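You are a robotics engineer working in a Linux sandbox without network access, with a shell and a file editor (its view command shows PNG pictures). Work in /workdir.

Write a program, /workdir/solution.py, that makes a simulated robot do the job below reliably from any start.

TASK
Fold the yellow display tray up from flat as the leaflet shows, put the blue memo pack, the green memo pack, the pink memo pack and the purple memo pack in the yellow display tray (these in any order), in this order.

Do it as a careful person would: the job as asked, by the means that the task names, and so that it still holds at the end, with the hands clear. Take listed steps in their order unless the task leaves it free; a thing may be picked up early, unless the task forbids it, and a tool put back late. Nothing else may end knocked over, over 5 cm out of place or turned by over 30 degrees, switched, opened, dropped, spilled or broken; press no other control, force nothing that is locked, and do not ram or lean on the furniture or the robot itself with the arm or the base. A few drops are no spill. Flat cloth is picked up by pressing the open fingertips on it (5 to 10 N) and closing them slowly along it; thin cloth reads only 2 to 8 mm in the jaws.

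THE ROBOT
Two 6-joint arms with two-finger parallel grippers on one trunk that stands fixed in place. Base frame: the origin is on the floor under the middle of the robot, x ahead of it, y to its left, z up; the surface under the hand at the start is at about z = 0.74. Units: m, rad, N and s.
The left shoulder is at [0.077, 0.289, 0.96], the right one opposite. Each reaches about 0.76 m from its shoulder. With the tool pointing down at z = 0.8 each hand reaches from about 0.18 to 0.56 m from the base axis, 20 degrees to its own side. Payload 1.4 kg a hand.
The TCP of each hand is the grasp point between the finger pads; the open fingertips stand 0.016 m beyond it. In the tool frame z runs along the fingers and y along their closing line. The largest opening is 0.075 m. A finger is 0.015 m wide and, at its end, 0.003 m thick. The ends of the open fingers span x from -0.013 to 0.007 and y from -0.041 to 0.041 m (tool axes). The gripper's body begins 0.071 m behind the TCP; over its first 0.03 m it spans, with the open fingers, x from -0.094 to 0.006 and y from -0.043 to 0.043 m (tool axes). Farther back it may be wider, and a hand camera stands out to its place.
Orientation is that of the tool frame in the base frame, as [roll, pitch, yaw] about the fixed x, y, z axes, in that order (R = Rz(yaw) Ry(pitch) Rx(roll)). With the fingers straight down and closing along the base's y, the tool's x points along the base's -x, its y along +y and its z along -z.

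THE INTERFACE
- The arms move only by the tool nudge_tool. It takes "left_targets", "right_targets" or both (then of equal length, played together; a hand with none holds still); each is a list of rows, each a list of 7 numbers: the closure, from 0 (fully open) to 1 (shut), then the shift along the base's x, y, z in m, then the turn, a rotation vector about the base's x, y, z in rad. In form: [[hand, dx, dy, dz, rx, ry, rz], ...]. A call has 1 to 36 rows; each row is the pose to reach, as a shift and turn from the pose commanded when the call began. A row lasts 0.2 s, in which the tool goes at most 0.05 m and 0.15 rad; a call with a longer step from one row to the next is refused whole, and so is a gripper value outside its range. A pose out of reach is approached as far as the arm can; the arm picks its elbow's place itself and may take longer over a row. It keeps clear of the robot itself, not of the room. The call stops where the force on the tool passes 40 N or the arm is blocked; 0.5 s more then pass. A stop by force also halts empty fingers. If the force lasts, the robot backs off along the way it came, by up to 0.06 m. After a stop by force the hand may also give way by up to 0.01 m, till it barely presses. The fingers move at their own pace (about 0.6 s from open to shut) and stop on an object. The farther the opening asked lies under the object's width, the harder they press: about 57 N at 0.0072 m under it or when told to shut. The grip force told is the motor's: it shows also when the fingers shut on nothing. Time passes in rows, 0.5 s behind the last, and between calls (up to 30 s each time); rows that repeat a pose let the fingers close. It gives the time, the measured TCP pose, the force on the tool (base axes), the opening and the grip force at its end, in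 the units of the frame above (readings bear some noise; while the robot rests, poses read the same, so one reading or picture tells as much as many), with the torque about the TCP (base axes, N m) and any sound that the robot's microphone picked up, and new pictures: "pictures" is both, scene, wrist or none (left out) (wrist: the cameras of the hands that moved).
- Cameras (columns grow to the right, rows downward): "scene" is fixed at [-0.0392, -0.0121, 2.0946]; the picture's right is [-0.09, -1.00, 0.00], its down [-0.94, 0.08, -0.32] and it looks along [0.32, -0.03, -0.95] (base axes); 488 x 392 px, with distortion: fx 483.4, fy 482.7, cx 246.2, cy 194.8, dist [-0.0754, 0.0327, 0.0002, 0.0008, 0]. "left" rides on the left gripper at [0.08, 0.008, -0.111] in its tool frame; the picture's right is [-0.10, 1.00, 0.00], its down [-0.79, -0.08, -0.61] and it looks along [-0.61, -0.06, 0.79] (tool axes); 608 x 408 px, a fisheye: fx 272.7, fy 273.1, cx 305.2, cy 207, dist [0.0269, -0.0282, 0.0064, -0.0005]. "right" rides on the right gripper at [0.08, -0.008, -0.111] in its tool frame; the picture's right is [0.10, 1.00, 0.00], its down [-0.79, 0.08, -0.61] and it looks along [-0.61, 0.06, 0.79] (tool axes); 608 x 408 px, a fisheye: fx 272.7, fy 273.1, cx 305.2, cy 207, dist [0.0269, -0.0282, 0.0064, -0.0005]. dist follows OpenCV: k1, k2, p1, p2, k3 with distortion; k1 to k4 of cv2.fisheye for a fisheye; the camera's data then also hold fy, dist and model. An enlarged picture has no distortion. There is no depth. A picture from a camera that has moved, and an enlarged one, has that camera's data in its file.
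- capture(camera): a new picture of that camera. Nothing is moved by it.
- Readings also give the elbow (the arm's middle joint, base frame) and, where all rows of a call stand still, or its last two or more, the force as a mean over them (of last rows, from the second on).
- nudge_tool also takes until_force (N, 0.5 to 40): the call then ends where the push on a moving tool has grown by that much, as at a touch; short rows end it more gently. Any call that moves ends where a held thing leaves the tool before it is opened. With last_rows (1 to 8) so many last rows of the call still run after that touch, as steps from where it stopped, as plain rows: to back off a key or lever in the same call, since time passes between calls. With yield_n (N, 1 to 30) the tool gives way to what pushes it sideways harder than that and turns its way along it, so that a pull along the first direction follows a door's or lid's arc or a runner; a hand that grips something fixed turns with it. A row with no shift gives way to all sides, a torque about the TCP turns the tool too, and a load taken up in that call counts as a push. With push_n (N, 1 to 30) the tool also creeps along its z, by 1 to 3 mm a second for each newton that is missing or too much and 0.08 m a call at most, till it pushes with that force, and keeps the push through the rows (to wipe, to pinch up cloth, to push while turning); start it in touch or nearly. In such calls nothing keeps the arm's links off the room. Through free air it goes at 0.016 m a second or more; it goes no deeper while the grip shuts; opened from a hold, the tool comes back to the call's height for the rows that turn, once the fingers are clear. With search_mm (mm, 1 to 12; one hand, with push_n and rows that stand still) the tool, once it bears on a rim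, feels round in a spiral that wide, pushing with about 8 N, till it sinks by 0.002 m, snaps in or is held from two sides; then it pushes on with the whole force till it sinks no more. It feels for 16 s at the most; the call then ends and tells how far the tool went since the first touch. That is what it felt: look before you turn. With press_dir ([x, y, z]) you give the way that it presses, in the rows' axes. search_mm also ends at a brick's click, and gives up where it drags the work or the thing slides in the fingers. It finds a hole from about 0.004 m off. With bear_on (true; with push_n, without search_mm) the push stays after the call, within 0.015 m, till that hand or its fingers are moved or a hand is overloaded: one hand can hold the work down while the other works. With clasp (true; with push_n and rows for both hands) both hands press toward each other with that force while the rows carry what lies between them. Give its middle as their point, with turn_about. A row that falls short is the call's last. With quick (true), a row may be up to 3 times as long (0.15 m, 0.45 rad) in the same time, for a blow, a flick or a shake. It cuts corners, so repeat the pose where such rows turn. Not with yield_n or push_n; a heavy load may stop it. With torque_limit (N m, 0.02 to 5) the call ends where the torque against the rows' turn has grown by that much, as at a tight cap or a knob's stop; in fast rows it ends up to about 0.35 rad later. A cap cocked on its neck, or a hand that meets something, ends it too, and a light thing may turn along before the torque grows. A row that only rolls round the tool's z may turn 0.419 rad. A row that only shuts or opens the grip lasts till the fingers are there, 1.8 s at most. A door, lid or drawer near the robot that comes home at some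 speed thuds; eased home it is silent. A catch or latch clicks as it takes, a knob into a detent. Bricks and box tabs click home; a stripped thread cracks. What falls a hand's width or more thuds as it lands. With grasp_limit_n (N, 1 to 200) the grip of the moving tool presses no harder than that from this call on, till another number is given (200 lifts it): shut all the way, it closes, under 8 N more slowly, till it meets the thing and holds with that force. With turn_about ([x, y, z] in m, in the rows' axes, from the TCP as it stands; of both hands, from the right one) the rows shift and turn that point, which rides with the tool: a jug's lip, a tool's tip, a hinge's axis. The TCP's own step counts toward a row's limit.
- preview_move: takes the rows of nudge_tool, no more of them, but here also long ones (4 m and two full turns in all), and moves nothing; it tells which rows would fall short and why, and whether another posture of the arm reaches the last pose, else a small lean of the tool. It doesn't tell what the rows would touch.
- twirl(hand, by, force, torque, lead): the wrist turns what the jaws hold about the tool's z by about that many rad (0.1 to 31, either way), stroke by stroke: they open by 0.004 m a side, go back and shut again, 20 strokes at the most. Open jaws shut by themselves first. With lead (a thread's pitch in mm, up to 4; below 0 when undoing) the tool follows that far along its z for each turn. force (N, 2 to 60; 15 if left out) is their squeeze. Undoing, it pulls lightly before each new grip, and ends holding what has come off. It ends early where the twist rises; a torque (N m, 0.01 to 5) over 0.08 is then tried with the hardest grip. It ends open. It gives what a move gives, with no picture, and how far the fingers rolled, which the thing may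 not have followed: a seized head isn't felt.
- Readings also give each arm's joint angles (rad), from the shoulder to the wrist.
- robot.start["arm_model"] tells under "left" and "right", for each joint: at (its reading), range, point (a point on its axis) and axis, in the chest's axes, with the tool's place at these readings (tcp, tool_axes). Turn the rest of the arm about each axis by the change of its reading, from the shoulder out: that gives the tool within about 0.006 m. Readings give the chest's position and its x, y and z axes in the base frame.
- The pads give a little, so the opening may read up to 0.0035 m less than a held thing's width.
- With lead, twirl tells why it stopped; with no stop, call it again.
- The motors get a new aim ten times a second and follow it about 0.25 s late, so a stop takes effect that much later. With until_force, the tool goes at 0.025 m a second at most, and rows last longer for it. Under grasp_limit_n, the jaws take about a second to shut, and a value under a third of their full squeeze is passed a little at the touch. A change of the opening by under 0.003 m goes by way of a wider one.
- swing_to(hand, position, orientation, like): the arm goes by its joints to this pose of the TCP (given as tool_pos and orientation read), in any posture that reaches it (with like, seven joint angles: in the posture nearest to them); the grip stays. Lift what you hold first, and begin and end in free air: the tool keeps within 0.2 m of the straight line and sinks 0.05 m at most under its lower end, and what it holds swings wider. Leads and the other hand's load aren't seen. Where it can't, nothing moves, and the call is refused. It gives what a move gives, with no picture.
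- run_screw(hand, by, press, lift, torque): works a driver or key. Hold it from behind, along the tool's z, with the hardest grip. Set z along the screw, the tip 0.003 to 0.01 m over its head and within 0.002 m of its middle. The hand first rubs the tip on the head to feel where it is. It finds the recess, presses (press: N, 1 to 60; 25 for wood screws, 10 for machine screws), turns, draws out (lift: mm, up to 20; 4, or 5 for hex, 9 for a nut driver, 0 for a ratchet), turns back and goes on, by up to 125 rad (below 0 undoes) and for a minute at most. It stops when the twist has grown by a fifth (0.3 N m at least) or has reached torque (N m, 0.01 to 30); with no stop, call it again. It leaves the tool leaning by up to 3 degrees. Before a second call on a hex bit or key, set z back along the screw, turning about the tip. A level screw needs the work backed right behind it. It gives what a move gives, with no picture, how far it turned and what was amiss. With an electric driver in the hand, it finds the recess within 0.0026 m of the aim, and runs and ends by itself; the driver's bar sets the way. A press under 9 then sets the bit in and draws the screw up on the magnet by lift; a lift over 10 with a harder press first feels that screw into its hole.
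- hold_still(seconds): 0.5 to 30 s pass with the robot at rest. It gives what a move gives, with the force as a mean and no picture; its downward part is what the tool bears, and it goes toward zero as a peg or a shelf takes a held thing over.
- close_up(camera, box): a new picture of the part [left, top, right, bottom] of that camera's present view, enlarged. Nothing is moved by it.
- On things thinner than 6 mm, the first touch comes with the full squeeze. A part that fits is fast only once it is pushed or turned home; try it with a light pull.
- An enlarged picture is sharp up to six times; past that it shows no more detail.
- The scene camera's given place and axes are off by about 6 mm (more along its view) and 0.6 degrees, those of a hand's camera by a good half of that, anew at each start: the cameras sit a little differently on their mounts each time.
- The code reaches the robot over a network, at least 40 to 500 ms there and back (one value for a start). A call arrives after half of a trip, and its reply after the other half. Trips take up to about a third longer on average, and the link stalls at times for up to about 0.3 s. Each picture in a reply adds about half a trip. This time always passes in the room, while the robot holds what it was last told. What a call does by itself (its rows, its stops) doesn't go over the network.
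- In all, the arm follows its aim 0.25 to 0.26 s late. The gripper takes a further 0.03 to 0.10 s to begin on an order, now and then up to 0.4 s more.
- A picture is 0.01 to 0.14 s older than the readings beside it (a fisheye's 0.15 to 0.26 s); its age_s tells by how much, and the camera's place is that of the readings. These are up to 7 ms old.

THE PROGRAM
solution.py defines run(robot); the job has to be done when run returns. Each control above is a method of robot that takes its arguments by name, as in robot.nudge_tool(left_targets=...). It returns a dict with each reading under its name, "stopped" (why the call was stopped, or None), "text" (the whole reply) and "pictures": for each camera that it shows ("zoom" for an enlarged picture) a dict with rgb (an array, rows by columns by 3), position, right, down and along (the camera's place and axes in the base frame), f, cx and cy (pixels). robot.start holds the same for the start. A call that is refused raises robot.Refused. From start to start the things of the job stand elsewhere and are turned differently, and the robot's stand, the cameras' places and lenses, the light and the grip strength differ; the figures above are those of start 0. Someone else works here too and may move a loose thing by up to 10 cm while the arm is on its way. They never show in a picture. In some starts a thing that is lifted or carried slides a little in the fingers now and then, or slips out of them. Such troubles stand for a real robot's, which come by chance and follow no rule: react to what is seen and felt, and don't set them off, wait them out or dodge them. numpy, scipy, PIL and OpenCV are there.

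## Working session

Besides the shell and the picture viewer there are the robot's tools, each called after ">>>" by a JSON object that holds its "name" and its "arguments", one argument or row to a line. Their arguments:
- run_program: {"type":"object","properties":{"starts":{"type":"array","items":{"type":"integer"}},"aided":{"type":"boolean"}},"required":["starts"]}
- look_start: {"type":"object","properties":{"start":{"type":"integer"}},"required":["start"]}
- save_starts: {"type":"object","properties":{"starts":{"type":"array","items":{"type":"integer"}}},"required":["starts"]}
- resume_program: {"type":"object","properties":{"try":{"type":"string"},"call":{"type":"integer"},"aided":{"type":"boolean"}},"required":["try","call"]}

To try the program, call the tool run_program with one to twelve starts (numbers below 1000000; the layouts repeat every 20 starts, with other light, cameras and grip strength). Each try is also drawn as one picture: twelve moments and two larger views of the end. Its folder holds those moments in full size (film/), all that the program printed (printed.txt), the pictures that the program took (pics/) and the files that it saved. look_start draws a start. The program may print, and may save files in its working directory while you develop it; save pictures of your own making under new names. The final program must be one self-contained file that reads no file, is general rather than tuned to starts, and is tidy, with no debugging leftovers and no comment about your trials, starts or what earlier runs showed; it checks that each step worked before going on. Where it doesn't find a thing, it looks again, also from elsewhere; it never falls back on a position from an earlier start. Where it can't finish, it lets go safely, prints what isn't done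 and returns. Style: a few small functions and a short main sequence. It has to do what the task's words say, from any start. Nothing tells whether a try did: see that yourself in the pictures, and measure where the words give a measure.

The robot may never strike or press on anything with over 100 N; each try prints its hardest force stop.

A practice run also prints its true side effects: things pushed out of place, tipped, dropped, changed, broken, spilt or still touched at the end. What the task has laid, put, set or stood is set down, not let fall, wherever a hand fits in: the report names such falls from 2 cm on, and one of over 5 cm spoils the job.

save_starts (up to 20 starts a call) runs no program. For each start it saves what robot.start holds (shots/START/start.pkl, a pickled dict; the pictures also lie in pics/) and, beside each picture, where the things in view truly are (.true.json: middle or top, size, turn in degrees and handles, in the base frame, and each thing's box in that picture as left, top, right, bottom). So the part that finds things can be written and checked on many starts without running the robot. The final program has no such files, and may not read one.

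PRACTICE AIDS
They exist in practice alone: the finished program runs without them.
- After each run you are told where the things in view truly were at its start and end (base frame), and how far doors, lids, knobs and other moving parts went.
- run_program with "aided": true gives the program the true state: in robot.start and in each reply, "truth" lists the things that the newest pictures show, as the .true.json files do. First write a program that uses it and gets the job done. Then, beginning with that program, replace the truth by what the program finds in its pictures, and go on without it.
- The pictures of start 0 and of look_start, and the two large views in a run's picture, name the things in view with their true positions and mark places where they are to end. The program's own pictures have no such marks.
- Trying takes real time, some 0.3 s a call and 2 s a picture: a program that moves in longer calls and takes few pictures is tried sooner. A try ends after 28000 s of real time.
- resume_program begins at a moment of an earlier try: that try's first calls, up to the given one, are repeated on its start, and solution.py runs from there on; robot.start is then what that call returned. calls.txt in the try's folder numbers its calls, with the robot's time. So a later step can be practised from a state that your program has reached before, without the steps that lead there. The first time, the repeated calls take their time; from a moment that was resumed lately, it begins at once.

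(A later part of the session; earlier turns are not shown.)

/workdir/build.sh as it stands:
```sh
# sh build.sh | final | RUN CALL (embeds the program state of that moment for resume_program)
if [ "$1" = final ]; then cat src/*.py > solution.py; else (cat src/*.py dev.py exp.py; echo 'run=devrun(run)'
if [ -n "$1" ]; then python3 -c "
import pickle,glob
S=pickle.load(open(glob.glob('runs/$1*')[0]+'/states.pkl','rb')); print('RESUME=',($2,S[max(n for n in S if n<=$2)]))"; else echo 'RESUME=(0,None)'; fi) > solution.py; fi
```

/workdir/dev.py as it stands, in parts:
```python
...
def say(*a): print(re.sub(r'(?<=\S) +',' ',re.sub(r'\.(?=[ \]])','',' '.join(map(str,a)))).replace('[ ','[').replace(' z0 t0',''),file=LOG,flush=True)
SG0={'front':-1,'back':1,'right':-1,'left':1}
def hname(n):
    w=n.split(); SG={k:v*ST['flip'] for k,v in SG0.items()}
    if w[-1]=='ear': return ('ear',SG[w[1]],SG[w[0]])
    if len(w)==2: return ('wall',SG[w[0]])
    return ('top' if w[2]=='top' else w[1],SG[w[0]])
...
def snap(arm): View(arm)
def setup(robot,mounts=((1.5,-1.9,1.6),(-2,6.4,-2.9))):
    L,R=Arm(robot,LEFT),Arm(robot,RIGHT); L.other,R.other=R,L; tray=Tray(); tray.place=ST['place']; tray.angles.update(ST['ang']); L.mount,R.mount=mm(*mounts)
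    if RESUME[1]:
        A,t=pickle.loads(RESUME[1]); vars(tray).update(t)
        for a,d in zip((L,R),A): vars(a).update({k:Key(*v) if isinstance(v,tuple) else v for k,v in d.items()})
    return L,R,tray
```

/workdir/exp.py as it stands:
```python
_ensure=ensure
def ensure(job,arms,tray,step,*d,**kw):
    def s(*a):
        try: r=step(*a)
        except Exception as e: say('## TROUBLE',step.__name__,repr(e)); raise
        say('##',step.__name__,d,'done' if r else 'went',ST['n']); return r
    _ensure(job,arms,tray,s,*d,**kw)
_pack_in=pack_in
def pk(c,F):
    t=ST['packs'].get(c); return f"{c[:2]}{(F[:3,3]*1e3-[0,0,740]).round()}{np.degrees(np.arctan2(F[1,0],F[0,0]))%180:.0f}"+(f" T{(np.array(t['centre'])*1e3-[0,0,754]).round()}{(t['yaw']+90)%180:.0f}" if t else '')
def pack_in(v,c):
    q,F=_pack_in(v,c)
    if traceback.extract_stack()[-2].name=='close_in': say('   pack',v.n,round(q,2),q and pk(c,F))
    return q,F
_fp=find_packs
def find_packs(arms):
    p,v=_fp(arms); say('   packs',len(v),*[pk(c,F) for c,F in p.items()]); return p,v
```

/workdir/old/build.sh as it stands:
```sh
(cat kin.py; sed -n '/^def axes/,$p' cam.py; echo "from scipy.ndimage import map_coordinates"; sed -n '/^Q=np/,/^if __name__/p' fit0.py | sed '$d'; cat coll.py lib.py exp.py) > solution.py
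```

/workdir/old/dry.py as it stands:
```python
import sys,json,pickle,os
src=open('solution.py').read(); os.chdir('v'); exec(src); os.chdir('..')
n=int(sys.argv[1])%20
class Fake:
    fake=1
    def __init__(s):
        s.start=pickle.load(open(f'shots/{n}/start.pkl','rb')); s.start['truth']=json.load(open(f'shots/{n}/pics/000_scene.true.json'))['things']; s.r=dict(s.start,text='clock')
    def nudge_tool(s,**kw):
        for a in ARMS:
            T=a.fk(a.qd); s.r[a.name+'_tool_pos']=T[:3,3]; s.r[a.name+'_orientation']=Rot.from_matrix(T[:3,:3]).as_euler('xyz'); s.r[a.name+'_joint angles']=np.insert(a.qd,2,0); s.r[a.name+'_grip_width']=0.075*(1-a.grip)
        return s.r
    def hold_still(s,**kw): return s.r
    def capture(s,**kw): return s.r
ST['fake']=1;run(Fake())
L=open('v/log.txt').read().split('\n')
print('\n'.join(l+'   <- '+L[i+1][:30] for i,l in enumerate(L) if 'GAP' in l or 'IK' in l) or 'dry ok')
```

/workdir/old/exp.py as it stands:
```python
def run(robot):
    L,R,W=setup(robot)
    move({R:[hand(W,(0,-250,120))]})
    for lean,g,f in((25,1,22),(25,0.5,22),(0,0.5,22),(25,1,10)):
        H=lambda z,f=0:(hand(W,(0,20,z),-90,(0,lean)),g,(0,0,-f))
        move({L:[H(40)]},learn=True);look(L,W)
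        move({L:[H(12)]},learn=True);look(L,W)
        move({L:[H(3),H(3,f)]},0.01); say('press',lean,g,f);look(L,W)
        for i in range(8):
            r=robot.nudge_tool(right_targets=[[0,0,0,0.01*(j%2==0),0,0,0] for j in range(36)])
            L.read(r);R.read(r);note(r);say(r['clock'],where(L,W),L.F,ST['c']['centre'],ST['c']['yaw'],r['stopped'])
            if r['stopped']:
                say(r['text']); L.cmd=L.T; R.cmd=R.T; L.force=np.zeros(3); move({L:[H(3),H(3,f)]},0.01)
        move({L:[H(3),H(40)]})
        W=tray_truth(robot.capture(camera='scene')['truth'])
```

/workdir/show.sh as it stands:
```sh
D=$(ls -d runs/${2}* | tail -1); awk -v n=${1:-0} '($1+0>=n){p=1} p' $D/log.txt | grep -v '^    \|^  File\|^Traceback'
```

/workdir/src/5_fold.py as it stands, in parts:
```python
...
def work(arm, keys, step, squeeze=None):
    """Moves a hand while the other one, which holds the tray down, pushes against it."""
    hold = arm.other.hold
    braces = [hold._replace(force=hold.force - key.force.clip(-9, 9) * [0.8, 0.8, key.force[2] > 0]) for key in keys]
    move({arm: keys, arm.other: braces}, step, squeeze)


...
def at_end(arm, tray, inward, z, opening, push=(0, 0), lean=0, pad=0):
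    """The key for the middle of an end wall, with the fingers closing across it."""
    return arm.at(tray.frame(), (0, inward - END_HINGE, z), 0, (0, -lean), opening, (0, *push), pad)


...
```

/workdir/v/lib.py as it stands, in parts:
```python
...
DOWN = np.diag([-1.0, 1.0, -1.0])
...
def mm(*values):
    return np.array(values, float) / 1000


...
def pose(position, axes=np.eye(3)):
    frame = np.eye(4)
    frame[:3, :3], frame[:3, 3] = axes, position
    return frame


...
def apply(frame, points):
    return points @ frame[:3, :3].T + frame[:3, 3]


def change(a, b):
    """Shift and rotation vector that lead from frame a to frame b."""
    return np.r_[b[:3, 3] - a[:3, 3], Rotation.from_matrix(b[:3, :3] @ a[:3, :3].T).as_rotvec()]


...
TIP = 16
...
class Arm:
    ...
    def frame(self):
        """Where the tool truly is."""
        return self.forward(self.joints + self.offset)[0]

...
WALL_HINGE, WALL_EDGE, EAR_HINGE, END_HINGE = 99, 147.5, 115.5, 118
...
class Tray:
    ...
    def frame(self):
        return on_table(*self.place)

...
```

```bash
cd /workdir && ls runs | tail -5; sh show.sh 150 049_start5 | cut -c1-220 | head -120
```

```text
044_start10
045_start10
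046_start10
049_start10
049_start5
151 fold_ear:665 L[-139 159 67] e[-5 1 -3] F[0 -0 2] w0.0 T[349 0 0] z1 t0 fw=78 rfe=80 lfe=-10 bw=89 rbe=81
   fit [152] l 135 123 d [6.9 0.7 -0.3] [344 1 1] fw=76 rfe=77 lfe=-10 bw=88 rbe=82 off [-1.8 0.5 -0.4 3 -1.3 2.4]
154 fold_ear:667 L[-72 76 17] e[-5 5 -7] F[3 -2 -1] w0.0 T[349 0 0] fw=80 rfe=80 lfe=145 bw=89 rbe=81
155 fold_ear:668 L[-47 104 95] e[-2 1 -5] F[0 -1 -2] w0.0 T[350 0 0] fw=78 rfe=80 lfe=79 bw=89 rbe=81
156 fold_ear:665 L[125 167 64] e[-2 3 -6] F[-0 -0 2] w0.0 T[350 0 0] fw=78 rfe=80 lfe=79 bw=89 rbe=81
   fit [157] l 121 107 d [-1.7 -1.3 1.8] [343 1 1] fw=77 rfe=76 lfe=82 bw=87 rbe=82 off [-1.8 0.2 -0.4 3.8 -1.9 2.6]
159 fold_ear:667 L[66 77 20] e[-1 7 -4] F[-7 4 1] w0.0 T[351 1 -1] fw=78 rfe=80 lfe=78 bw=89 rbe=81 lbe=144
160 fold_ear:668 L[43 104 99] e[-2 0 -1] F[1 -0 -1] w0.0 T[351 1 -1] fw=78 rfe=80 lfe=78 bw=89 rbe=81 lbe=78
## ears_in (1,) went 160
161 let_go:538 L[40 105 99] e[-2 1 0] F[-1 -0 -2] w20.1 R[105 -68 14] e[1 -1 -1] F[-4 -1 2] w22.1 T[339 3 -2] fw=78 rfe=80 lfe=78 bw=58 rbe=81 lbe=78
162 let_go:539 L[44 103 101] e[1 -0 2] F[1 1 -2] w20.1 R[105 -66 85] e[1 0 0] F[-0 0 -2] w22.1 T[337 3 -3] fw=78 rfe=80 lfe=78 bw=55 rbe=81 lbe=78
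163 survey:521 L[-19 173 167] e[-8 3 -3] F[3 -2 0] w0.0 R[-15 -170 169] e[1 1 -1] F[4 2 0] w0.0 T[337 3 -3] fw=78 rfe=80 lfe=78 bw=55 rbe=81 lbe=78
   fit [164, 165] l 433 358 d [-0.3 0.2 -1.1] [333 3 -2] fw=77 rfe=75 lfe=79 bw=55 rbe=82 lbe=82 off [-1.9 0.4 -0.3 3.4 -1.7 2.7]
   fit [164, 165] l 435 358 d [-0.2 0 -0.1] [333 3 -2] fw=77 rfe=75 lfe=78 bw=54 rbe=82 lbe=82 off [-1.9 0.4 -0.3 3.3 -1.6 2.8]
## ears_in (1,) done 165
166 hold_wall:646 R[114 -64 56] e[-4 -1 -4] F[-0 0 1] w50.0 T[337 3 -3] fw=78 rfe=80 lfe=78 bw=55 rbe=81 lbe=78
   fit [167] r 78 76 d [-2.9 -0.3 -3.8] [333 3 -2] fw=76 rfe=75 lfe=78 bw=54 rbe=83 lbe=82 off [-0.1 -0.1 0.6 0.2 -0.3 -0 ]
168 hold_wall:648 R[96 -64 14] e[-3 -2 -3] F[5 0 -2] w3.1 T[333 1 -2] z1 t0 fw=78 rfe=80 lfe=78 bw=87 rbe=81 lbe=78
169 hold_wall:649 R[96 -64 14] e[-3 -2 -3] F[5 1 -1] w3.1 T[333 1 -2] z1 t0 fw=78 rfe=80 lfe=78 bw=87 rbe=81 lbe=78
170 hold_wall:650 R[112 -62 10] e[-6 -2 -7] F[-5 -3 11] w3.1 T[347 3 -1] fw=78 rfe=80 lfe=78 bw=87 rbe=81 lbe=78
   fit [171] r 12 10 d [9.3 -0.1 2.5] [345 1 -1] fw=76 rfe=75 lfe=78 bw=88 rbe=83 lbe=82 off [-0.3 -0.3 0.3 0.1 -0.1 -0.2]
172 raise_flap:681 L[45 223 44] e[-5 2 -5] F[-2 -0 1] w39.8 T[347 3 -1] fw=78 rfe=80 lfe=78 bw=87 rbe=81 lbe=78
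   fit [173] l 122 119 d [8.5 -5.1 2.5] [343 5 -0] fw=79 rfe=76 lfe=78 bw=87 rbe=82 lbe=82 off [-1.7 0 -0.6 3.1 -1.6 2.9]
174 raise_flap:683 L[46 222 17] e[-4 1 -3] F[0 -1 3] w39.8 R[104 -68 44] e[-2 -1 -3] F[-0 -0 -3] w3.1 T[349 1 -1] z15 t8 fw=78 rfe=80 lfe=78 bw=80 rbe=81 lbe=78
175 raise_flap:684 L[44 191 27] e[-6 3 -7] F[5 2 -3] w39.8 T[350 1 -1] z15 t9 fw=78 rfe=80 lfe=78 bw=80 rbe=81 lbe=78 lO=2
176 raise_flap:685 L[47 82 93] e[-3 -1 1] F[-6 5 1] w39.8 T[339 -2 -2] fw=78 rfe=80 lfe=91 bw=86 rbe=81 lbe=90 lO=91 lT=8 lI=6
177 raise_flap:686 L[49 206 130] e[-1 2 -2] F[0 0 -2] w39.8 T[339 -3 -1] fw=78 rfe=80 lfe=91 bw=86 rbe=81 lbe=83 lO=44
178 roll_flap:707 L[-2 234 50] e[-2 2 -4] F[-0 -0 2] w61.5 T[339 -3 -1] fw=78 rfe=80 lfe=78 bw=86 rbe=81 lbe=83 lO=44
   fit [179] l 174 148 d [2.9 3.2 -0.7] [341 2 -0] fw=79 rfe=79 lfe=78 bw=86 rbe=83 lbe=80 lO=51 off [-2 0.1 -0.6 2.8 -1.8 3.2]
180 roll_flap:709 L[-4 103 41] e[-3 -3 16] F[-2 4 14] w42.2 T[339 -7 0] fw=88 rfe=80 lfe=94 bw=89 rbe=81 lbe=96 lO=91 lT=99 lI=20
181 roll_flap:710 L[-1 99 18] e[-1 -8 2] F[-1 -4 9] w24.1 T[339 -6 0] fw=88 rfe=80 lfe=91 bw=88 rbe=81 lbe=90 lO=90 lT=99 lI=56
182 lock_flap:720 L[2 109 8] e[2 -5 -1] F[5 -5 -2] w8.5 T[339 -4 -1] fw=85 rfe=80 lfe=90 bw=86 rbe=81 lbe=90 lO=90 lT=70 lI=110
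183 lock_flap:724 L[1 112 63] e[1 3 -3] F[1 -0 -2] w0.0 T[338 -2 -1] fw=85 rfe=80 lfe=90 bw=86 rbe=81 lbe=90 lO=90 lT=70 lI=108
184 lock_flap:727 L[-3 109 59] e[-3 2 -3] F[1 1 -3] w0.0 T[338 -2 -1] fw=85 rfe=80 lfe=90 bw=86 rbe=81 lbe=90 lO=90 lT=70 lI=108
185 lock_flap:727 L[-3 103 58] e[-3 -1 -4] F[-0 0 -1] w0.0 T[338 -2 -1] fw=85 rfe=80 lfe=90 bw=86 rbe=81 lbe=90 lO=90 lT=70 lI=108
186 lock_flap:727 L[-5 106 59] e[-4 -4 -3] F[0 -1 -2] w0.0 T[338 -2 -1] fw=85 rfe=80 lfe=90 bw=86 rbe=81 lbe=90 lO=90 lT=70 lI=108
## TROUBLE end_closed Trouble('the tabs did not click')
187 let_go:538 L[-6 104 60] e[-1 -2 1] F[1 -1 -2] w20.1 R[97 -64 9] e[1 3 2] F[-0 -1 -2] w22.8 T[337 0 -1] fw=85 rfe=80 lfe=90 bw=85 rbe=81 lbe=90 lO=90 lT=70 lI=108
188 let_go:539 L[-7 110 79] e[-2 3 -5] F[1 -1 -3] w20.1 R[96 -68 83] e[1 -0 -1] F[2 -1 -2] w22.8 T[337 0 -1] fw=85 rfe=80 lfe=90 bw=85 rbe=81 lbe=90 lO=90 lT=70 lI=108
189 survey:521 L[-17 171 166] e[-6 3 -4] F[4 -3 1] w0.0 R[-8 -172 169] e[2 -0 -1] F[5 1 -0] w0.0 T[337 0 -1] fw=85 rfe=80 lfe=90 bw=85 rbe=81 lbe=90 lO=90 lT=70 lI=108
   fit [190, 191] l 429 351 d [5.4 -15.2 1 ] [337 6 -1] fw=83 rfe=79 lfe=85 bw=83 rbe=83 lbe=85 lO=68 lT=32 lI=69 off [-2 -0 -0.5 3.5 -0.5 1.7]
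   fit [190, 191] l 421 351 d [0.4 -0.5 0.7] [337 8 -1] fw=83 rfe=79 lfe=85 bw=83 rbe=83 lbe=86 lO=68 lT=31 lI=68 off [-2.1 -0.1 -0.5 3.7 -0.4 1.7]
192 hold_wall:646 R[100 -64 56] e[-3 -2 -4] F[0 1 2] w49.6 T[337 0 -1] fw=85 rfe=80 lfe=90 bw=85 rbe=81 lbe=90 lO=90 lT=70 lI=108
   fit [193] r 60 44 d [-6.3 9.2 -6.9] [337 -1 -1] fw=82 rfe=79 lfe=85 bw=84 rbe=83 lbe=86 lO=68 lT=31 lI=68 off [-1.2 -0.1 0.8 -0.3 -2.3 -0.4]
194 hold_wall:648 R[96 -60 15] e[-3 2 -2] F[5 2 0] w2.0 T[335 -1 -1] z2 t1 fw=85 rfe=79 lfe=90 bw=89 rbe=80 lbe=90 lO=90 lT=70 lI=107
195 hold_wall:649 R[98 -63 15] e[-1 -1 -2] F[0 0 -2] w2.0 T[335 -1 -1] z2 t1 fw=85 rfe=79 lfe=90 bw=89 rbe=80 lbe=90 lO=90 lT=70 lI=107
196 hold_wall:650 R[110 -58 10] e[-3 1 -7] F[-2 -0 11] w2.0 T[348 3 -1] fw=85 rfe=79 lfe=90 bw=89 rbe=80 lbe=90 lO=90 lT=70 lI=107
   fit [197] r 11 8 d [4.9 -0.1 0.7] [348 1 -0] fw=82 rfe=79 lfe=85 bw=88 rbe=83 lbe=86 lO=68 lT=31 lI=68 off [-1.3 -0.2 0.7 -0.6 -2.1 -0.6]
198 roll_flap:707 L[-4 157 48] e[-4 1 -5] F[0 -1 2] w60.5 T[348 3 -1] z1 t0 fw=85 rfe=79 lfe=90 bw=89 rbe=80 lbe=90 lO=90 lT=70 lI=106
   fit [199] l 104 76 d [2.5 -10.5 2.6] [346 8 -0] fw=84 rfe=81 lfe=86 bw=86 rbe=84 lbe=86 lO=69 lT=33 lI=70 off [-1.8 -0.3 -0.8 4.2 -0.8 2.2]
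200 roll_flap:709 L[-1 111 19] e[-1 4 -10] F[-4 3 2] w41.8 T[348 3 -1] fw=85 rfe=79 lfe=90 bw=90 rbe=80 lbe=90 lO=90 lT=70 lI=106
201 roll_flap:710 L[-1 110 10] e[-1 2 -6] F[-0 -1 8] w23.8 T[348 3 -1] fw=85 rfe=79 lfe=90 bw=90 rbe=80 lbe=90 lO=90 lT=70 lI=106
202 lock_flap:720 L[-0 111 12] e[-0 -3 3] F[4 -4 -0] w8.5 T[348 1 0] fw=85 rfe=79 lfe=90 bw=90 rbe=80 lbe=90 lO=90 lT=70 lI=110
203 lock_flap:724 L[1 114 64] e[1 3 -2] F[1 -1 -2] w0.0 T[348 1 0] fw=85 rfe=79 lfe=90 bw=90 rbe=80 lbe=90 lO=90 lT=70 lI=108
204 lock_flap:727 L[-1 112 62] e[-1 3 -0] F[0 1 -1] w0.0 T[347 1 -1] fw=85 rfe=79 lfe=90 bw=90 rbe=80 lbe=90 lO=90 lT=70 lI=108
205 lock_flap:727 L[-1 107 64] e[-1 1 2] F[-1 0 -2] w0.0 T[347 1 -1] fw=85 rfe=79 lfe=90 bw=90 rbe=80 lbe=90 lO=90 lT=70 lI=107
206 lock_flap:727 L[-1 109 64] e[-1 -2 2] F[-1 -0 -2] w0.0 T[347 1 -1] fw=85 rfe=79 lfe=90 bw=90 rbe=80 lbe=90 lO=90 lT=70 lI=106
## TROUBLE end_closed Trouble('the tabs did not click')
207 let_go:538 L[-2 109 65] e[-0 0 1] F[-1 1 -2] w20.1 R[101 -70 14] e[2 1 2] F[3 2 -3] w22.1 T[347 1 -1] fw=85 rfe=79 lfe=90 bw=85 rbe=80 lbe=90 lO=90 lT=70 lI=106
208 let_go:539 L[-3 113 80] e[-2 3 -4] F[1 -0 -3] w20.1 R[99 -72 83] e[-0 -1 -2] F[0 -1 -2] w22.1 T[347 1 -1] fw=85 rfe=79 lfe=90 bw=85 rbe=80 lbe=90 lO=90 lT=70 lI=106
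209 survey:521 L[-19 164 165] e[-3 2 -5] F[3 -3 1] w0.0 R[-18 -179 170] e[-2 -0 0] F[3 1 -0] w0.0 T[347 1 -1] fw=85 rfe=79 lfe=90 bw=85 rbe=80 lbe=90 lO=90 lT=70 lI=106
   fit [210, 211] l 418 317 d [1.1 -1.7 -0.5] [344 8 0] fw=83 rfe=81 lfe=85 bw=83 rbe=84 lbe=84 lO=74 lT=34 lI=70 off [-2.1 -0.3 -0.7 4.4 -0.5 2.1]
   fit [210, 211] l 426 312 d [0.6 0.8 0.9] [344 7 0] fw=84 rfe=81 lfe=84 bw=80 rbe=84 lbe=83 lO=77 lT=34 lI=70 off [-2.1 -0.3 -0.8 4.5 -0.4 2.1]
212 hold_wall:646 R[102 -63 57] e[-3 -1 -3] F[1 0 3] w50.0 T[347 1 -1] fw=85 rfe=79 lfe=90 bw=85 rbe=80 lbe=90 lO=90 lT=70 lI=106
   fit [213] r 68 42 d [-6.8 7.5 -5.7] [346 1 -0] fw=83 rfe=81 lfe=84 bw=84 rbe=84 lbe=83 lO=76 lT=34 lI=70 off [-1 -0.2 0.7 -0.3 -2.4 -0.8]
214 hold_wall:648 R[97 -62 14] e[-2 -0 -3] F[6 1 -0] w2.0 T[346 -1 -1] z1 t0 fw=85 rfe=79 lfe=90 bw=90 rbe=80 lbe=90 lO=90 lT=70 lI=106
215 hold_wall:649 R[98 -64 14] e[-1 -2 -3] F[4 2 -0] w2.0 T[345 -1 -1] z1 t0 fw=85 rfe=79 lfe=90 bw=90 rbe=80 lbe=90 lO=90 lT=70 lI=106
216 hold_wall:650 R[97 -65 10] e[-6 -2 -7] F[-4 -1 11] w2.0 T[346 -1 -1] z1 t0 fw=85 rfe=79 lfe=90 bw=89 rbe=80 lbe=90 lO=90 lT=70 lI=106
   fit [217] r 17 11 d [7.2 2.1 2.4] [346 -1 -0] fw=83 rfe=81 lfe=84 bw=88 rbe=84 lbe=83 lO=76 lT=34 lI=70 off [-1.1 -0.4 0.5 -0.5 -2.3 -0.7]
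218 end_closed:991 L[-1 109 68] e[-1 -1 -2] F[-3 3 2] w28.6 T[346 -1 -1] z1 t0 fw=85 rfe=79 lfe=90 bw=89 rbe=80 lbe=90 lO=90 lT=70 lI=106
   fit [219] l 140 126 d [0.3 2.9 0.6] [346 -4 -0] fw=81 rfe=81 lfe=84 bw=86 rbe=85 lbe=83 lO=80 lT=34 lI=71 off [-2.3 -0.4 -0.8 4.7 -0.9 1.9]
220 lock_flap:720 L[-6 119 13] e[-5 5 4] F[5 -2 2] w8.5 T[346 -4 0] fw=85 rfe=79 lfe=90 bw=89 rbe=80 lbe=90 lO=90 lT=71 lI=109
221 lock_flap:724 L[0 121 64] e[0 2 -2] F[-0 0 -2] w0.0 T[346 -4 0] fw=85 rfe=79 lfe=90 bw=90 rbe=80 lbe=90 lO=90 lT=76 lI=103
  !! 222 nudge_tool ['heard: click, click']
222 lock_flap:727 L[-1 118 63] e[-1 1 1] F[-1 1 -2] w0.0 T[346 -4 -1] fw=85 rfe=79 lfe=90 bw=90 rbe=80 lbe=90 lO=89 lT=89 lI=90
## end_closed (1,) went 222
223 let_go:538 L[-1 116 63] e[0 -1 0] F[-0 1 -2] w20.1 R[102 -62 17] e[2 0 3] F[0 1 -2] w22.1 T[346 -4 -1] fw=85 rfe=79 lfe=90 bw=85 rbe=80 lbe=90 lO=89 lT=89 lI=90
224 let_go:539 L[-3 120 80] e[-2 2 -4] F[-1 -1 -2] w20.1 R[103 -61 85] e[3 1 -0] F[0 -0 -2] w22.1 T[346 -4 -1] fw=85 rfe=79 lfe=90 bw=85 rbe=80 lbe=90 lO=89 lT=89 lI=90
225 survey:521 L[-22 177 168] e[-6 3 -2] F[3 -2 0] w0.0 R[-15 -168 169] e[1 -1 -1] F[4 1 -0] w0.0 T[346 -4 -1] fw=85 rfe=79 lfe=90 bw=85 rbe=80 lbe=90 lO=89 lT=89 lI=90
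   fit [226, 227] l 436 299 d [2.2 0.1 -3 ] [346 -2 0] fw=84 rfe=81 lfe=84 bw=86 rbe=85 lbe=85 lO=86 lT=90 lI=90 off [-1.9 0.2 -0.8 3.9 -0.8 2.8]
   fit [226, 227] l 439 324 d [0.5 -0.7 -0.7] [345 -2 1] fw=84 rfe=81 lfe=84 bw=87 rbe=85 lbe=86 lO=87 lT=90 lI=90 off [-1.8 0.3 -0.8 3.8 -0.9 3.2]
## end_closed (1,) done 227
228 hold_wall:646 L[96 63 56] e[-5 1 -4] F[0 -0 3] w49.6 T[346 -4 -1] fw=85 rfe=79 lfe=90 bw=85 rbe=80 lbe=90 lO=89 lT=89 lI=90
   fit [229] l 134 93 d [2.4 2.4 -2.8] [341 -4 2] fw=84 rfe=81 lfe=84 bw=87 rbe=85 lbe=85 lO=88 lT=90 lI=90 off [-2 0.6 -0.7 4.2 -1.2 3.1]
230 hold_wall:648 L[98 65 13] e[-1 2 -4] F[5 -3 -1] w2.0 T[348 -6 1] z1 t0 fw=85 rfe=79 lfe=90 bw=90 rbe=80 lbe=90 lO=89 lT=89 lI=90
231 hold_wall:649 L[98 66 12] e[-1 4 -5] F[-0 1 2] w2.0 T[347 -6 1] z1 t0 fw=85 rfe=79 lfe=90 bw=90 rbe=80 lbe=90 lO=89 lT=89 lI=90
232 hold_wall:650 L[102 67 9] e[-7 4 -8] F[-5 2 11] w2.0 T[350 -3 -1] z1 t0 fw=85 rfe=79 lfe=90 bw=90 rbe=80 lbe=90 lO=89 lT=89 lI=90
   fit [233] l 61 44 d [8.2 0.9 2.7] [347 -2 1] fw=84 rfe=81 lfe=84 bw=89 rbe=85 lbe=85 lO=90 lT=90 lI=90 off [-2.1 0.4 -0.9 4 -1 2.7]
234 raise_flap:681 R[47 -220 47] e[-3 1 -1] F[0 0 2] w39.8 T[350 -3 -1] z1 t0 fw=85 rfe=79 lfe=90 bw=90 rbe=80 lbe=90 lO=89 lT=89 lI=90
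   fit [235] r 162 137 d [1.2 1.3 2.2] [347 -3 0] fw=85 rfe=81 lfe=84 bw=90 rbe=85 lbe=85 lO=86 lT=87 lI=90 off [0.1 -0.6 0.3 -0.2 -0.1 -0.3]
236 raise_flap:683 R[46 -219 20] e[-4 2 -1] F[1 1 2] w39.8 L[102 64 44] e[-1 0 -3] F[2 -0 -3] w2.0 T[352 -4 -1] z19 t5 fw=85 rfe=79 lfe=90 bw=85 rbe=80 lbe=90 lO=89 lT=89 lI=90
237 raise_flap:684 R[46 -192 28] e[-4 -4 -5] F[4 -2 -2] w39.8 T[353 -5 -1] z20 t5 fw=85 rfe=79 lfe=90 rO=3 bw=85 rbe=80 lbe=90 lO=89 lT=89 lI=90
238 raise_flap:685 R[50 -81 95] e[-0 2 3] F[-6 -5 3] w39.8 T[341 0 0] fw=85 rfe=90 lfe=90 rO=90 rT=11 rI=9 bw=87 rbe=90 lbe=90 lO=89 lT=89 lI=90
239 raise_flap:686 R[51 -203 133] e[0 0 0] F[-0 1 -2] w39.8 T[341 0 0] z1 t0 fw=85 rfe=90 lfe=90 rO=45 bw=87 rbe=85 lbe=90 lO=89 lT=89 lI=90
240 roll_flap:707 R[-3 -234 51] e[-3 -2 -2] F[0 0 2] w62.6 T[341 0 0] z1 t0 fw=85 rfe=83 lfe=90 rO=45 bw=87 rbe=85 lbe=90 lO=89 lT=89 lI=90
   fit [241] r 219 181 d [7.8 -0.6 -0.5] [342 -2 -0] fw=84 rfe=78 lfe=84 rO=46 bw=90 rbe=85 lbe=85 lO=85 lT=85 lI=89 off [-0.1 -0.4 0.2 -0.5 -0.2 0.3]
242 roll_flap:709 R[-1 -98 28] e[-0 8 3] F[-3 -2 6] w42.5 T[342 0 0] fw=85 rfe=90 lfe=90 rO=90 rT=100 rI=26 bw=87 rbe=90 lbe=90 lO=89 lT=89 lI=90
243 roll_flap:710 R[1 -105 18] e[1 3 2] F[-0 1 7] w24.1 T[342 -1 0] fw=85 rfe=90 lfe=90 rO=90 rT=99 rI=57 bw=87 rbe=90 lbe=90 lO=89 lT=89 lI=90
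244 lock_flap:720 R[2 -112 7] e[2 2 -2] F[4 5 -6] w8.8 T[342 -1 0] z1 t0 fw=85 rfe=90 lfe=90 rO=90 rT=70 rI=110 bw=87 rbe=90 lbe=90 lO=89 lT=89 lI=90
245 lock_flap:724 R[1 -110 66] e[1 2 -0] F[0 -1 -2] w0.0 T[342 -1 0] fw=85 rfe=90 lfe=90 rO=90 rT=70 rI=108 bw=87 rbe=90 lbe=90 lO=89 lT=89 lI=90
246 lock_flap:727 R[1 -111 60] e[1 -1 -2] F[-1 0 -3] w0.0 T[342 -1 -1] z1 t0 fw=85 rfe=90 lfe=90 rO=90 rT=70 rI=108 bw=87 rbe=90 lbe=90 lO=89 lT=89 lI=90
247 lock_flap:727 R[-0 -107 60] e[-0 -0 -2] F[1 -1 -3] w0.0 T[342 -1 -1] z1 t0 fw=85 rfe=90 lfe=90 rO=90 rT=70 rI=107 bw=87 rbe=90 lbe=90 lO=89 lT=89 lI=90
248 lock_flap:727 R[3 -113 64] e[3 0 2] F[1 1 -2] w0.0 T[342 -1 -1] z1 t0 fw=85 rfe=90 lfe=90 rO=90 rT=70 rI=106 bw=87 rbe=90 lbe=90 lO=89 lT=89 lI=90
## TROUBLE end_closed Trouble('the tabs did not click')
249 let_go:538 L[105 70 12] e[9 -0 0] F[1 -1 1] w22.1 R[5 -113 66] e[1 -0 2] F[0 1 -2] w20.1 T[342 -1 -1] fw=85 rfe=90 lfe=90 rO=90 rT=70 rI=106 bw=87 rbe=90 lbe=90 lO=89 lT=89 lI=90
250 let_go:539 L[93 72 80] e[-3 2 -5] F[0 0 -2] w22.1 R[4 -111 81] e[0 1 -3] F[-1 -1 -3] w20.1 T[342 -1 -1] fw=85 rfe=90 lfe=90 rO=90 rT=70 rI=106 bw=87 rbe=90 lbe=90 lO=89 lT=89 lI=90
251 survey:521 L[-15 173 167] e[-3 1 -3] F[3 -2 0] w1.0 R[-12 -166 169] e[-0 1 -1] F[3 3 0] w0.0 T[342 -1 -1] fw=85 rfe=90 lfe=90 rO=90 rT=70 rI=106 bw=87 rbe=90 lbe=90 lO=89 lT=89 lI=90
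   fit [252, 253] l 316 230 d [5.8 28.2 2.4] [343 15 1] fw=85 rfe=78 lfe=85 rO=46 bw=88 rbe=84 lbe=87 lO=88 lT=85 lI=89 off [-2.6 0.1 -0.9 4.8 0.4 2.4]
   fit [252, 253] l 454 299 d [0.6 2.8 -0.6] [345 8 1] fw=85 rfe=80 lfe=85 rO=88 rT=90 rI=90 bw=87 rbe=86 lbe=86 lO=87 lT=85 lI=89 off [-2.4 0.2 -1 4.2 -0.2 2.7]
254 hold_wall:646 L[96 65 55] e[-5 3 -5] F[-1 -0 2] w50.0 T[342 -1 -1] fw=85 rfe=90 lfe=90 rO=90 rT=70 rI=106 bw=87 rbe=90 lbe=90 lO=89 lT=89 lI=90
   fit [255] l 116 87 d [0.5 4.1 -3.1] [341 5 2] fw=86 rfe=80 lfe=85 rO=88 rT=90 rI=90 bw=87 rbe=86 lbe=85 lO=87 lT=85 lI=89 off [-2.6 0.5 -0.9 5 -0.6 2.8]
256 hold_wall:648 L[97 65 12] e[-2 3 -5] F[4 -2 0] w2.0 T[343 -3 1] z1 t0 fw=85 rfe=90 lfe=90 rO=90 rT=70 rI=106 bw=90 rbe=90 lbe=90 lO=89 lT=89 lI=90
257 hold_wall:649 L[97 67 11] e[-2 5 -6] F[-3 2 2] w2.0 T[343 -3 1] z1 t0 fw=85 rfe=90 lfe=90 rO=90 rT=70 rI=106 bw=90 rbe=90 lbe=90 lO=89 lT=89 lI=90
258 hold_wall:650 L[105 55 8] e[-5 2 -9] F[-3 3 9] w2.0 T[351 -9 -1] fw=85 rfe=90 lfe=90 rO=90 rT=70 rI=106 bw=90 rbe=90 lbe=90 lO=89 lT=89 lI=90
   fit [259] l 68 50 d [5.2 3.9 0.8] [349 -3 1] fw=86 rfe=80 lfe=84 rO=88 rT=90 rI=90 bw=89 rbe=86 lbe=85 lO=88 lT=85 lI=89 off [-2.8 0.4 -0.9 4.7 -0.2 2.3]
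260 end_closed:991 R[-1 -109 69] e[-1 1 -1] F[-5 -2 0] w28.9 T[351 -9 -1] fw=85 rfe=90 lfe=90 rO=90 rT=70 rI=106 bw=90 rbe=90 lbe=90 lO=89 lT=89 lI=90
   fit [261] r 130 84 d [-4.1 -3.2 1.4] [351 -2 0] fw=87 rfe=80 lfe=82 rO=87 rT=90 rI=90 bw=91 rbe=86 lbe=85 lO=88 lT=86 lI=89 off [1.1 -0.3 0.2 -0.9 0.7 0.1]
262 lock_flap:720 R[-7 -114 5] e[-6 -0 -4] F[4 4 -4] w8.5 T[350 -7 -1] z1 t0 fw=85 rfe=90 lfe=90 rO=90 rT=70 rI=111 bw=90 rbe=90 lbe=90 lO=89 lT=89 lI=90
263 lock_flap:724 R[2 -115 65] e[2 -1 -1] F[0 -0 -2] w0.0 T[350 -8 -1] z1 t0 fw=85 rfe=90 lfe=90 rO=90 rT=70 rI=107 bw=90 rbe=90 lbe=90 lO=89 lT=89 lI=90
264 lock_flap:727 R[-1 -111 60] e[-1 1 -2] F[0 -0 -2] w0.0 T[350 -8 -1] z1 t0 fw=85 rfe=90 lfe=90 rO=90 rT=70 rI=106 bw=90 rbe=90 lbe=90 lO=89 lT=89 lI=90
```

```bash
cd /workdir && sh show.sh 0 046 | cut -c1-220 | head -50; ls; cat dry.py
```

```text
109 run:748 R[1 -106 18] e[1 2 2] F[-1 2 7] w24.1 T[343 6 -1] fw=86 rfe=90 rO=90 rT=99 rI=55 bw=88 rbe=90
110 run:749 R[3 -102 4] e[2 4 -6] F[1 2 6] w29.3 T[343 6 -1] fw=86 rfe=90 rO=88 rT=92 rI=63 bw=88 rbe=90
111 run:750 R[3 -110 6] e[3 4 -3] F[6 4 -5] w8.5 T[343 7 -1] z1 t0 fw=86 rfe=90 rO=90 rT=70 rI=110 bw=88 rbe=90
112 run:751 R[3 -112 5] e[3 2 -2] F[2 3 6] w8.5 T[343 7 -1] fw=86 rfe=90 rO=90 rT=71 rI=110 bw=88 rbe=90
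113 run:751 R[2 -112 6] e[2 2 -1] F[4 4 -1] w8.4 T[343 7 -1] fw=86 rfe=90 rO=90 rT=71 rI=110 bw=88 rbe=90
114 run:752 R[2 -113 5] e[2 1 -2] F[2 4 -2] w11.5 T[343 7 -1] fw=86 rfe=90 rO=90 rT=76 rI=104 bw=88 rbe=90
115 run:753 R[-3 -113 79] e[-3 0 -1] F[-4 -2 -0] w0.0 T[343 7 -1] fw=86 rfe=90 rO=90 rT=78 rI=101 bw=88 rbe=90
   fit [116] r 152 141 d [0.8 -4.4 -0.3] [346 1 -1] fw=81 rfe=82 lfe=-15 rO=90 rT=90 rI=90 bw=89 rbe=85 off [-0.4 -0.2 -0.2 0.7 2.7 2.1]
117 run:757 R[-1 -113 53] e[-1 -0 3] F[1 -1 3] w0.0 T[343 7 -1] fw=86 rfe=90 rO=90 rT=80 rI=99 bw=88 rbe=90
  !! 118 nudge_tool ['heard: click, click']
118 run:757 R[-0 -114 52] e[-0 -1 2] F[-0 -1 12] w0.0 T[343 7 -1] fw=86 rfe=90 rO=90 rT=80 rI=98 bw=88 rbe=90
119 run:757 R[-1 -113 52] e[-1 -0 2] F[-3 -4 13] w0.0 T[343 7 -1] fw=86 rfe=90 rO=90 rT=80 rI=98 bw=88 rbe=90
120 run:757 R[-1 -113 50] e[-1 -0 -0] F[2 -1 23] w0.0 T[343 7 -1] fw=86 rfe=90 rO=90 rT=87 rI=92 bw=88 rbe=90
122 run:759 R[-1 -115 99] e[-1 -2 -1] F[-0 -1 -2] w0.0 T[343 7 -1] fw=86 rfe=90 rO=89 rT=88 rI=92 bw=88 rbe=90
ba.py
build.sh
cam.py
coll.py
dev.py
dry.py
ed.py
exp.py
exp_fold.py
exp_wall.py
fit0.py
fr.py
kin.py
lib.py
mont.py
off.py
old
pics
pics.py
reach.py
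rect.py
runs
shots
show.sh
solution.py
src
start0
sum.sh
t1.py
t2.py
tab.py
top.py
v
# dry.py home_x [slack wall] : offline reach/gap check of the fold
import sys,json,pickle,os
os.system('cat src/*.py dev.py > v/lib.py'); os.chdir('v'); RESUME=(0,None); exec(compile(open('lib.py').read(),'v/lib.py','exec')); os.chdir('..')
n=10
class Fake:
    Refused=KeyError
    def __init__(s):
        s.start=pickle.load(open(f'shots/{n}/start.pkl','rb')); s.r=dict(s.start,text='clock',stopped=None)
    def nudge_tool(s,**kw):
        for a in ARMS:
            if a.name+'_targets' not in kw: continue
            q=ST['plan'][a];T=a.forward(q)[0]; s.r[a.name+'_tool_pos']=T[:3,3]; s.r[a.name+'_orientation']=Rotation.from_matrix(T[:3,:3]).as_euler('xyz'); s.r[a.name+'_joint angles']=np.insert(q,2,0); s.r[a.name+'_grip_width']=0.075*(1-kw[a.name+'_targets'][-1][0])
        return s.r
    def capture(s,**kw): return s.r
def expect(c,t):
    if not c and 'reach' in t: ST['far']=ST.get('far',set())|{[f.name for f in traceback.extract_stack()][-5]}
def look(*a): pass
ST['fake']=1; robot=Spy(Fake()); arms=L,R=Arm(robot,LEFT),Arm(robot,RIGHT); L.other,R.other=R,L; tray=Tray(); Tray.find=lambda *a:None
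tray.place=tray.home=np.array([float(sys.argv[1]),0,0]); slack=int((sys.argv+[1])[2])
def go(step,*a): step(arms,tray,*a); let_go(arms); survey(arms,tray)
survey(arms,tray)
if slack:
    go(walls_up); tray.angles['wall',slack]=56
    def slack_wall(t): return slack
    for e in(RIGHT,LEFT): go(ears_in,e); tray.angles['wall',slack]=56
    for e in(LEFT,RIGHT): go(end_closed,e)
else:
    for x,y,t in((.21,-.38,0),(.22,-.25,0),(.24,-.52,0),(.71,-.2,0),(.7,-.43,0),(.45,-.15,0),(.3,-.3,0),(.3,-.55,-.6),(.3,-.55,.9),(.3,-.55,1.1),(.52,-.3,1.9),(.52,-.3,1.7),(.44,-.55,0)):
        F=on_table(x,y,t); say('GAP --',x,y,t)
        def pack_in(v,c): return 3,F
        p,V=find_packs(arms)
        if handy(R,F[:3,3]): pick_pack(R,p,'pink'); lay_pack(R,tray,1 if t>1 else -1)
        else: slide_pack(R,p,'pink',np.array([.4,-.4,.74]))
        let_go(arms); survey(arms,tray)
T=open('v/log.txt').read()
print('\n'.join(l for l in T.split('\n') if 'GAP' in l or 'LIMIT' in l) or 'dry ok',ST.get('far',''))
```

```bash
cd /workdir && sed -i 's/(cat src\/\*.py dev.py exp.py; echo/(cat src\/*.py dev.py exp.py; [ -n "$1" ] \&\& cat try.py; echo/' build.sh && cat > try.py <<'E'
def run(robot):
    L,R,tray=setup(robot); arm=L if 5<L.width<12 else R
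    middle = END_HINGE - 1000 * abs(apply(np.linalg.inv(tray.frame()) @ arm.frame(), mm(0, 0, TIP))[1])
    for lean in (0,4,8,12,16):
        work(arm,[at_end(arm,tray,middle-lean/4,8,0,(-min(lean,5),-7),-lean)]*2,5,22)
        say('lean',np.degrees(change(pose([0,0,0],DOWN),arm.frame())[3:]),ST['r'][arm.name+'_gripper_force'])
    snap(arm)
    work(arm,[at_end(arm,tray,middle,8,36)]*3+[at_end(arm,tray,middle,66,36)],8)
E
sh build.sh 049_start5 182
```

```text
(no output)
```

>>> {"name": "resume_program", "arguments": {
  "try": "049_start5",
  "call": 182,
  "aided": true
}}

```text
start 5: the program ran to its end; ended at 419 s after 10 calls; force stops 1, the hardest at 40 N; side effects: display is still touched; display front is still touched; picture: runs/050_start5/film.png
truly, at the start (base frame, m): yellow display tray middle [0.338, -0.1, 0.741], turned 80.0 degrees; blue memo pack middle [0.252, 0.253, 0.754], turned -101.0 degrees; yellow display tray inside top [0.334, -0.1, 0.743], turned 80.0 degrees; green memo pack middle [0.432, 0.32, 0.754], turned -21.0 degrees; pink memo pack middle [0.258, -0.434, 0.754], turned -56.0 degrees; purple memo pack middle [0.451, -0.444, 0.754], turned 73.0 degrees; yellow display tray right back ear middle [0.247, 0.078, 0.741], turned to 0.0 degrees (shut 90.0, open 0.0); yellow display tray right outer wall middle [0.364, 0.04, 0.741], turned to 0.0 degrees (shut 90.0, open 0.0); yellow display tray right wall top middle [0.368, 0.067, 0.741], turned to 0.0 degrees (shut 90.0, open 0.0); yellow display tray right inner wall middle [0.373, 0.093, 0.741], turned to 0.0 degrees (shut 90.0, open 0.0); yellow display tray back wall middle [0.217, -0.079, 0.741], turned to 0.0 degrees (shut 90.0, open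 0.0); yellow display tray left outer wall middle [0.313, -0.241, 0.741], turned to 0.0 degrees (shut 90.0, open 0.0); yellow display tray left wall top middle [0.308, -0.268, 0.741], turned to 0.0 degrees (shut 90.0, open 0.0); yellow display tray left inner wall middle [0.303, -0.294, 0.741], turned to 0.0 degrees (shut 90.0, open 0.0); yellow display tray right front ear middle [0.486, 0.035, 0.741], turned to 0.0 degrees (shut 90.0, open 0.0); yellow display tray left back ear middle [0.19, -0.236, 0.741], turned to 0.0 degrees (shut 90.0, open 0.0)
truly, at the end (base frame, m): yellow display tray middle [0.339, -0.003, 0.741], turned 89.0 degrees; blue memo pack middle [0.356, 0.379, 0.754], turned -100.0 degrees; yellow display tray inside top [0.335, -0.003, 0.743], turned 89.0 degrees; green memo pack middle [0.447, 0.358, 0.754], turned -21.0 degrees; pink memo pack middle [0.342, -0.424, 0.754], turned -47.0 degrees; purple memo pack middle [0.451, -0.444, 0.754], turned 73.0 degrees; yellow display tray right wall top middle [0.342, 0.112, 0.79], turned to 75.9 degrees (shut 90.0, open 0.0); yellow display tray right inner wall middle [0.342, 0.108, 0.768], turned to 103.0 degrees (shut 90.0, open 0.0); yellow display tray right outer wall middle [0.342, 0.115, 0.766], turned to 89.6 degrees (shut 90.0, open 0.0); yellow display tray front wall middle [0.44, -0.005, 0.766], turned to 86.8 degrees (shut 90.0, open 0.0); yellow display tray left front ear middle [0.393, -0.127, 0.767], turned to 80.8 degrees (shut 90.0, open 0.0); yellow display tray right back ear middle [0.286, 0.113, 0.768], turned to 89.7 degrees (shut 90.0, open 0.0); yellow display tray left outer wall middle [0.336, -0.146, 0.742], turned to 0.6 degrees (shut 90.0, open 0.0); yellow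 display tray left wall top middle [0.336, -0.173, 0.742], turned to -0.0 degrees (shut 90.0, open 0.0); yellow display tray left inner wall middle [0.335, -0.2, 0.742], turned to 0.0 degrees (shut 90.0, open 0.0); yellow display tray left back ear middle [0.28, -0.125, 0.768], turned to 79.7 degrees (shut 90.0, open 0.0)
truly, parts that move: yellow display tray right back ear turns from 90 (shut) to 0 (open) degrees: 0 at the start, -10.2 to 145.4 on the way, 89.7 at the end; yellow display tray right outer wall turns from 90 (shut) to 0 (open) degrees: 0 at the start, 0 to 90.7 on the way, 89.6 at the end; yellow display tray right wall top turns from 90 (shut) to 0 (open) degrees: 0 at the start, 0 to 99.2 on the way, 75.9 at the end; yellow display tray right inner wall turns from 90 (shut) to 0 (open) degrees: 0 at the start, 0 to 109.9 on the way, 103 at the end; yellow display tray back wall turns from 90 (shut) to 0 (open) degrees: 0 at the start, 0 to 134.9 on the way, 85.2 at the end; yellow display tray left outer wall turns from 90 (shut) to 0 (open) degrees: 0 at the start, -0.7 to 0.8 on the way, 0.6 at the end; yellow display tray left wall top turns from 90 (shut) to 0 (open) degrees: 0 at the start, -0.2 to 0.2 on the way, -0 at the end; yellow display tray left inner wall turns from 90 (shut) to 0 (open) degrees: 0 at the start, 0 to 0.4 on the way, 0 at the end
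```

```bash
cd /workdir && sh show.sh | cut -c1-200
```

```text
186 run:1162 L[-0 106 6] e[-0 -2 -2] F[-3 2 8] w8.8 T[339 -3 -1] fw=85 lfe=90 bw=87 rbe=81 lbe=90 lO=90 lT=71 lI=109
lean [-0.1 0.2 0.1] 24.5
187 run:1162 L[-2 109 6] e[-2 -1 -2] F[-4 2 9] w9.5 T[339 -3 -1] fw=85 lfe=90 bw=87 rbe=81 lbe=90 lO=90 lT=72 lI=108
lean [3.4 1.4 0.3] 23.8
188 run:1162 L[-2 109 6] e[-1 -1 -2] F[-2 2 10] w10.9 T[340 -4 -1] fw=85 lfe=90 bw=87 rbe=81 lbe=90 lO=91 lT=72 lI=108
lean [6 1.9 0.5] 23.5
189 run:1162 L[-2 110 7] e[-1 -1 -0] F[-1 4 10] w13.6 T[340 -4 -1] fw=85 lfe=90 bw=87 rbe=81 lbe=90 lO=91 lT=72 lI=108
lean [9.5 2 0.4] 25.0
  GAP run:1162 (8, (28, 19), 0)
190 run:1162 L[-2 111 8] e[-1 -1 0] F[0 2 10] w16.7 T[340 -4 -1] fw=85 lfe=90 bw=87 rbe=81 lbe=90 lO=91 lT=72 lI=108
lean [13.8 2.3 0.6] 24.4
192 run:1165 L[-0 112 61] e[-0 3 -5] F[-0 -1 -3] w35.7 T[339 -3 -1] fw=85 rfe=80 lfe=90 bw=87 rbe=81 lbe=90 lO=90 lT=76 lI=103
```

```bash
cd /workdir && cat > try.py <<'E'
def run(robot):
    L,R,tray=setup(robot); arm=L if 5<L.width<12 else R
    middle = END_HINGE - 1000 * abs(apply(np.linalg.inv(tray.frame()) @ arm.frame(), mm(0, 0, TIP))[1])
    for sq in (12,7,4,2,1):
        work(arm,[at_end(arm,tray,middle,8,0,(0,-4))]*3,5,sq)
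        say('sq',sq,ST['r'][arm.name+'_gripper_force'])
    for lean in (3,6,0):
        work(arm,[at_end(arm,tray,middle,8,0,(0,-4),-lean)]*2,5,1)
    work(arm,[at_end(arm,tray,middle,8,36)]*3+[at_end(arm,tray,middle,66,36)],8,200)
E
sh build.sh 049_start5 182
```

```text
(no output)
```

>>> {"name": "resume_program", "arguments": {
  "try": "049_start5",
  "call": 182,
  "aided": true
}}

```text
start 5: the program ran to its end; ended at 428 s after 12 calls; force stops 0; side effects: display is still touched; display front is still touched; picture: runs/051_start5/film.png
truly, at the start (base frame, m): yellow display tray middle [0.338, -0.1, 0.741], turned 80.0 degrees; blue memo pack middle [0.252, 0.253, 0.754], turned -101.0 degrees; yellow display tray inside top [0.334, -0.1, 0.743], turned 80.0 degrees; green memo pack middle [0.432, 0.32, 0.754], turned -21.0 degrees; pink memo pack middle [0.258, -0.434, 0.754], turned -56.0 degrees; purple memo pack middle [0.451, -0.444, 0.754], turned 73.0 degrees; yellow display tray right back ear middle [0.247, 0.078, 0.741], turned to 0.0 degrees (shut 90.0, open 0.0); yellow display tray right outer wall middle [0.364, 0.04, 0.741], turned to 0.0 degrees (shut 90.0, open 0.0); yellow display tray right wall top middle [0.368, 0.067, 0.741], turned to 0.0 degrees (shut 90.0, open 0.0); yellow display tray right inner wall middle [0.373, 0.093, 0.741], turned to 0.0 degrees (shut 90.0, open 0.0); yellow display tray back wall middle [0.217, -0.079, 0.741], turned to 0.0 degrees (shut 90.0, open 0.0); yellow display tray left outer wall middle [0.313, -0.241, 0.741], turned to 0.0 degrees (shut 90.0, open 0.0); yellow display tray left wall top middle [0.308, -0.268, 0.741], turned to 0.0 degrees (shut 90.0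, open 0.0); yellow display tray left inner wall middle [0.303, -0.294, 0.741], turned to 0.0 degrees (shut 90.0, open 0.0); yellow display tray right front ear middle [0.486, 0.035, 0.741], turned to 0.0 degrees (shut 90.0, open 0.0); yellow display tray left back ear middle [0.19, -0.236, 0.741], turned to 0.0 degrees (shut 90.0, open 0.0)
truly, at the end (base frame, m): yellow display tray middle [0.339, -0.004, 0.741], turned 89.0 degrees; blue memo pack middle [0.356, 0.379, 0.754], turned -100.0 degrees; yellow display tray inside top [0.335, -0.004, 0.743], turned 89.0 degrees; green memo pack middle [0.447, 0.358, 0.754], turned -21.0 degrees; pink memo pack middle [0.342, -0.424, 0.754], turned -47.0 degrees; purple memo pack middle [0.451, -0.444, 0.754], turned 73.0 degrees; yellow display tray right wall top middle [0.341, 0.111, 0.79], turned to 76.7 degrees (shut 90.0, open 0.0); yellow display tray right inner wall middle [0.341, 0.108, 0.767], turned to 102.2 degrees (shut 90.0, open 0.0); yellow display tray right outer wall middle [0.341, 0.115, 0.766], turned to 89.6 degrees (shut 90.0, open 0.0); yellow display tray front wall middle [0.439, -0.005, 0.766], turned to 87.1 degrees (shut 90.0, open 0.0); yellow display tray left front ear middle [0.393, -0.127, 0.766], turned to 80.8 degrees (shut 90.0, open 0.0); yellow display tray right back ear middle [0.285, 0.112, 0.768], turned to 89.7 degrees (shut 90.0, open 0.0); yellow display tray left outer wall middle [0.337, -0.146, 0.742], turned to 0.6 degrees (shut 90.0, open 0.0); yellow display tray left wall top middle [0.337, -0.174, 0.742], turned to -0.0 degrees (shut 90.0, open 0.0); yellow display tray left inner wall middle [0.336, -0.2, 0.742], turned to 0.0 degrees (shut 90.0, open 0.0);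 yellow display tray left back ear middle [0.281, -0.126, 0.768], turned to 79.7 degrees (shut 90.0, open 0.0)
truly, parts that move: yellow display tray right back ear turns from 90 (shut) to 0 (open) degrees: 0 at the start, 0 to 90.1 on the way, 89.7 at the end; yellow display tray right outer wall turns from 90 (shut) to 0 (open) degrees: 0 at the start, 0 to 90.5 on the way, 89.6 at the end; yellow display tray right wall top turns from 90 (shut) to 0 (open) degrees: 0 at the start, 0 to 76.7 on the way, 76.7 at the end; yellow display tray right inner wall turns from 90 (shut) to 0 (open) degrees: 0 at the start, 0 to 109.9 on the way, 102.2 at the end; yellow display tray back wall turns from 90 (shut) to 0 (open) degrees: 0 at the start, 0 to 85.2 on the way, 85.1 at the end; yellow display tray left outer wall turns from 90 (shut) to 0 (open) degrees: 0 at the start, 0 to 0.6 on the way, 0.6 at the end; yellow display tray left wall top turns from 90 (shut) to 0 (open) degrees: 0 at the start, 0 to 0 on the way, -0 at the end; yellow display tray left inner wall turns from 90 (shut) to 0 (open) degrees: 0 at the start, 0 to 0 on the way, 0 at the end
```

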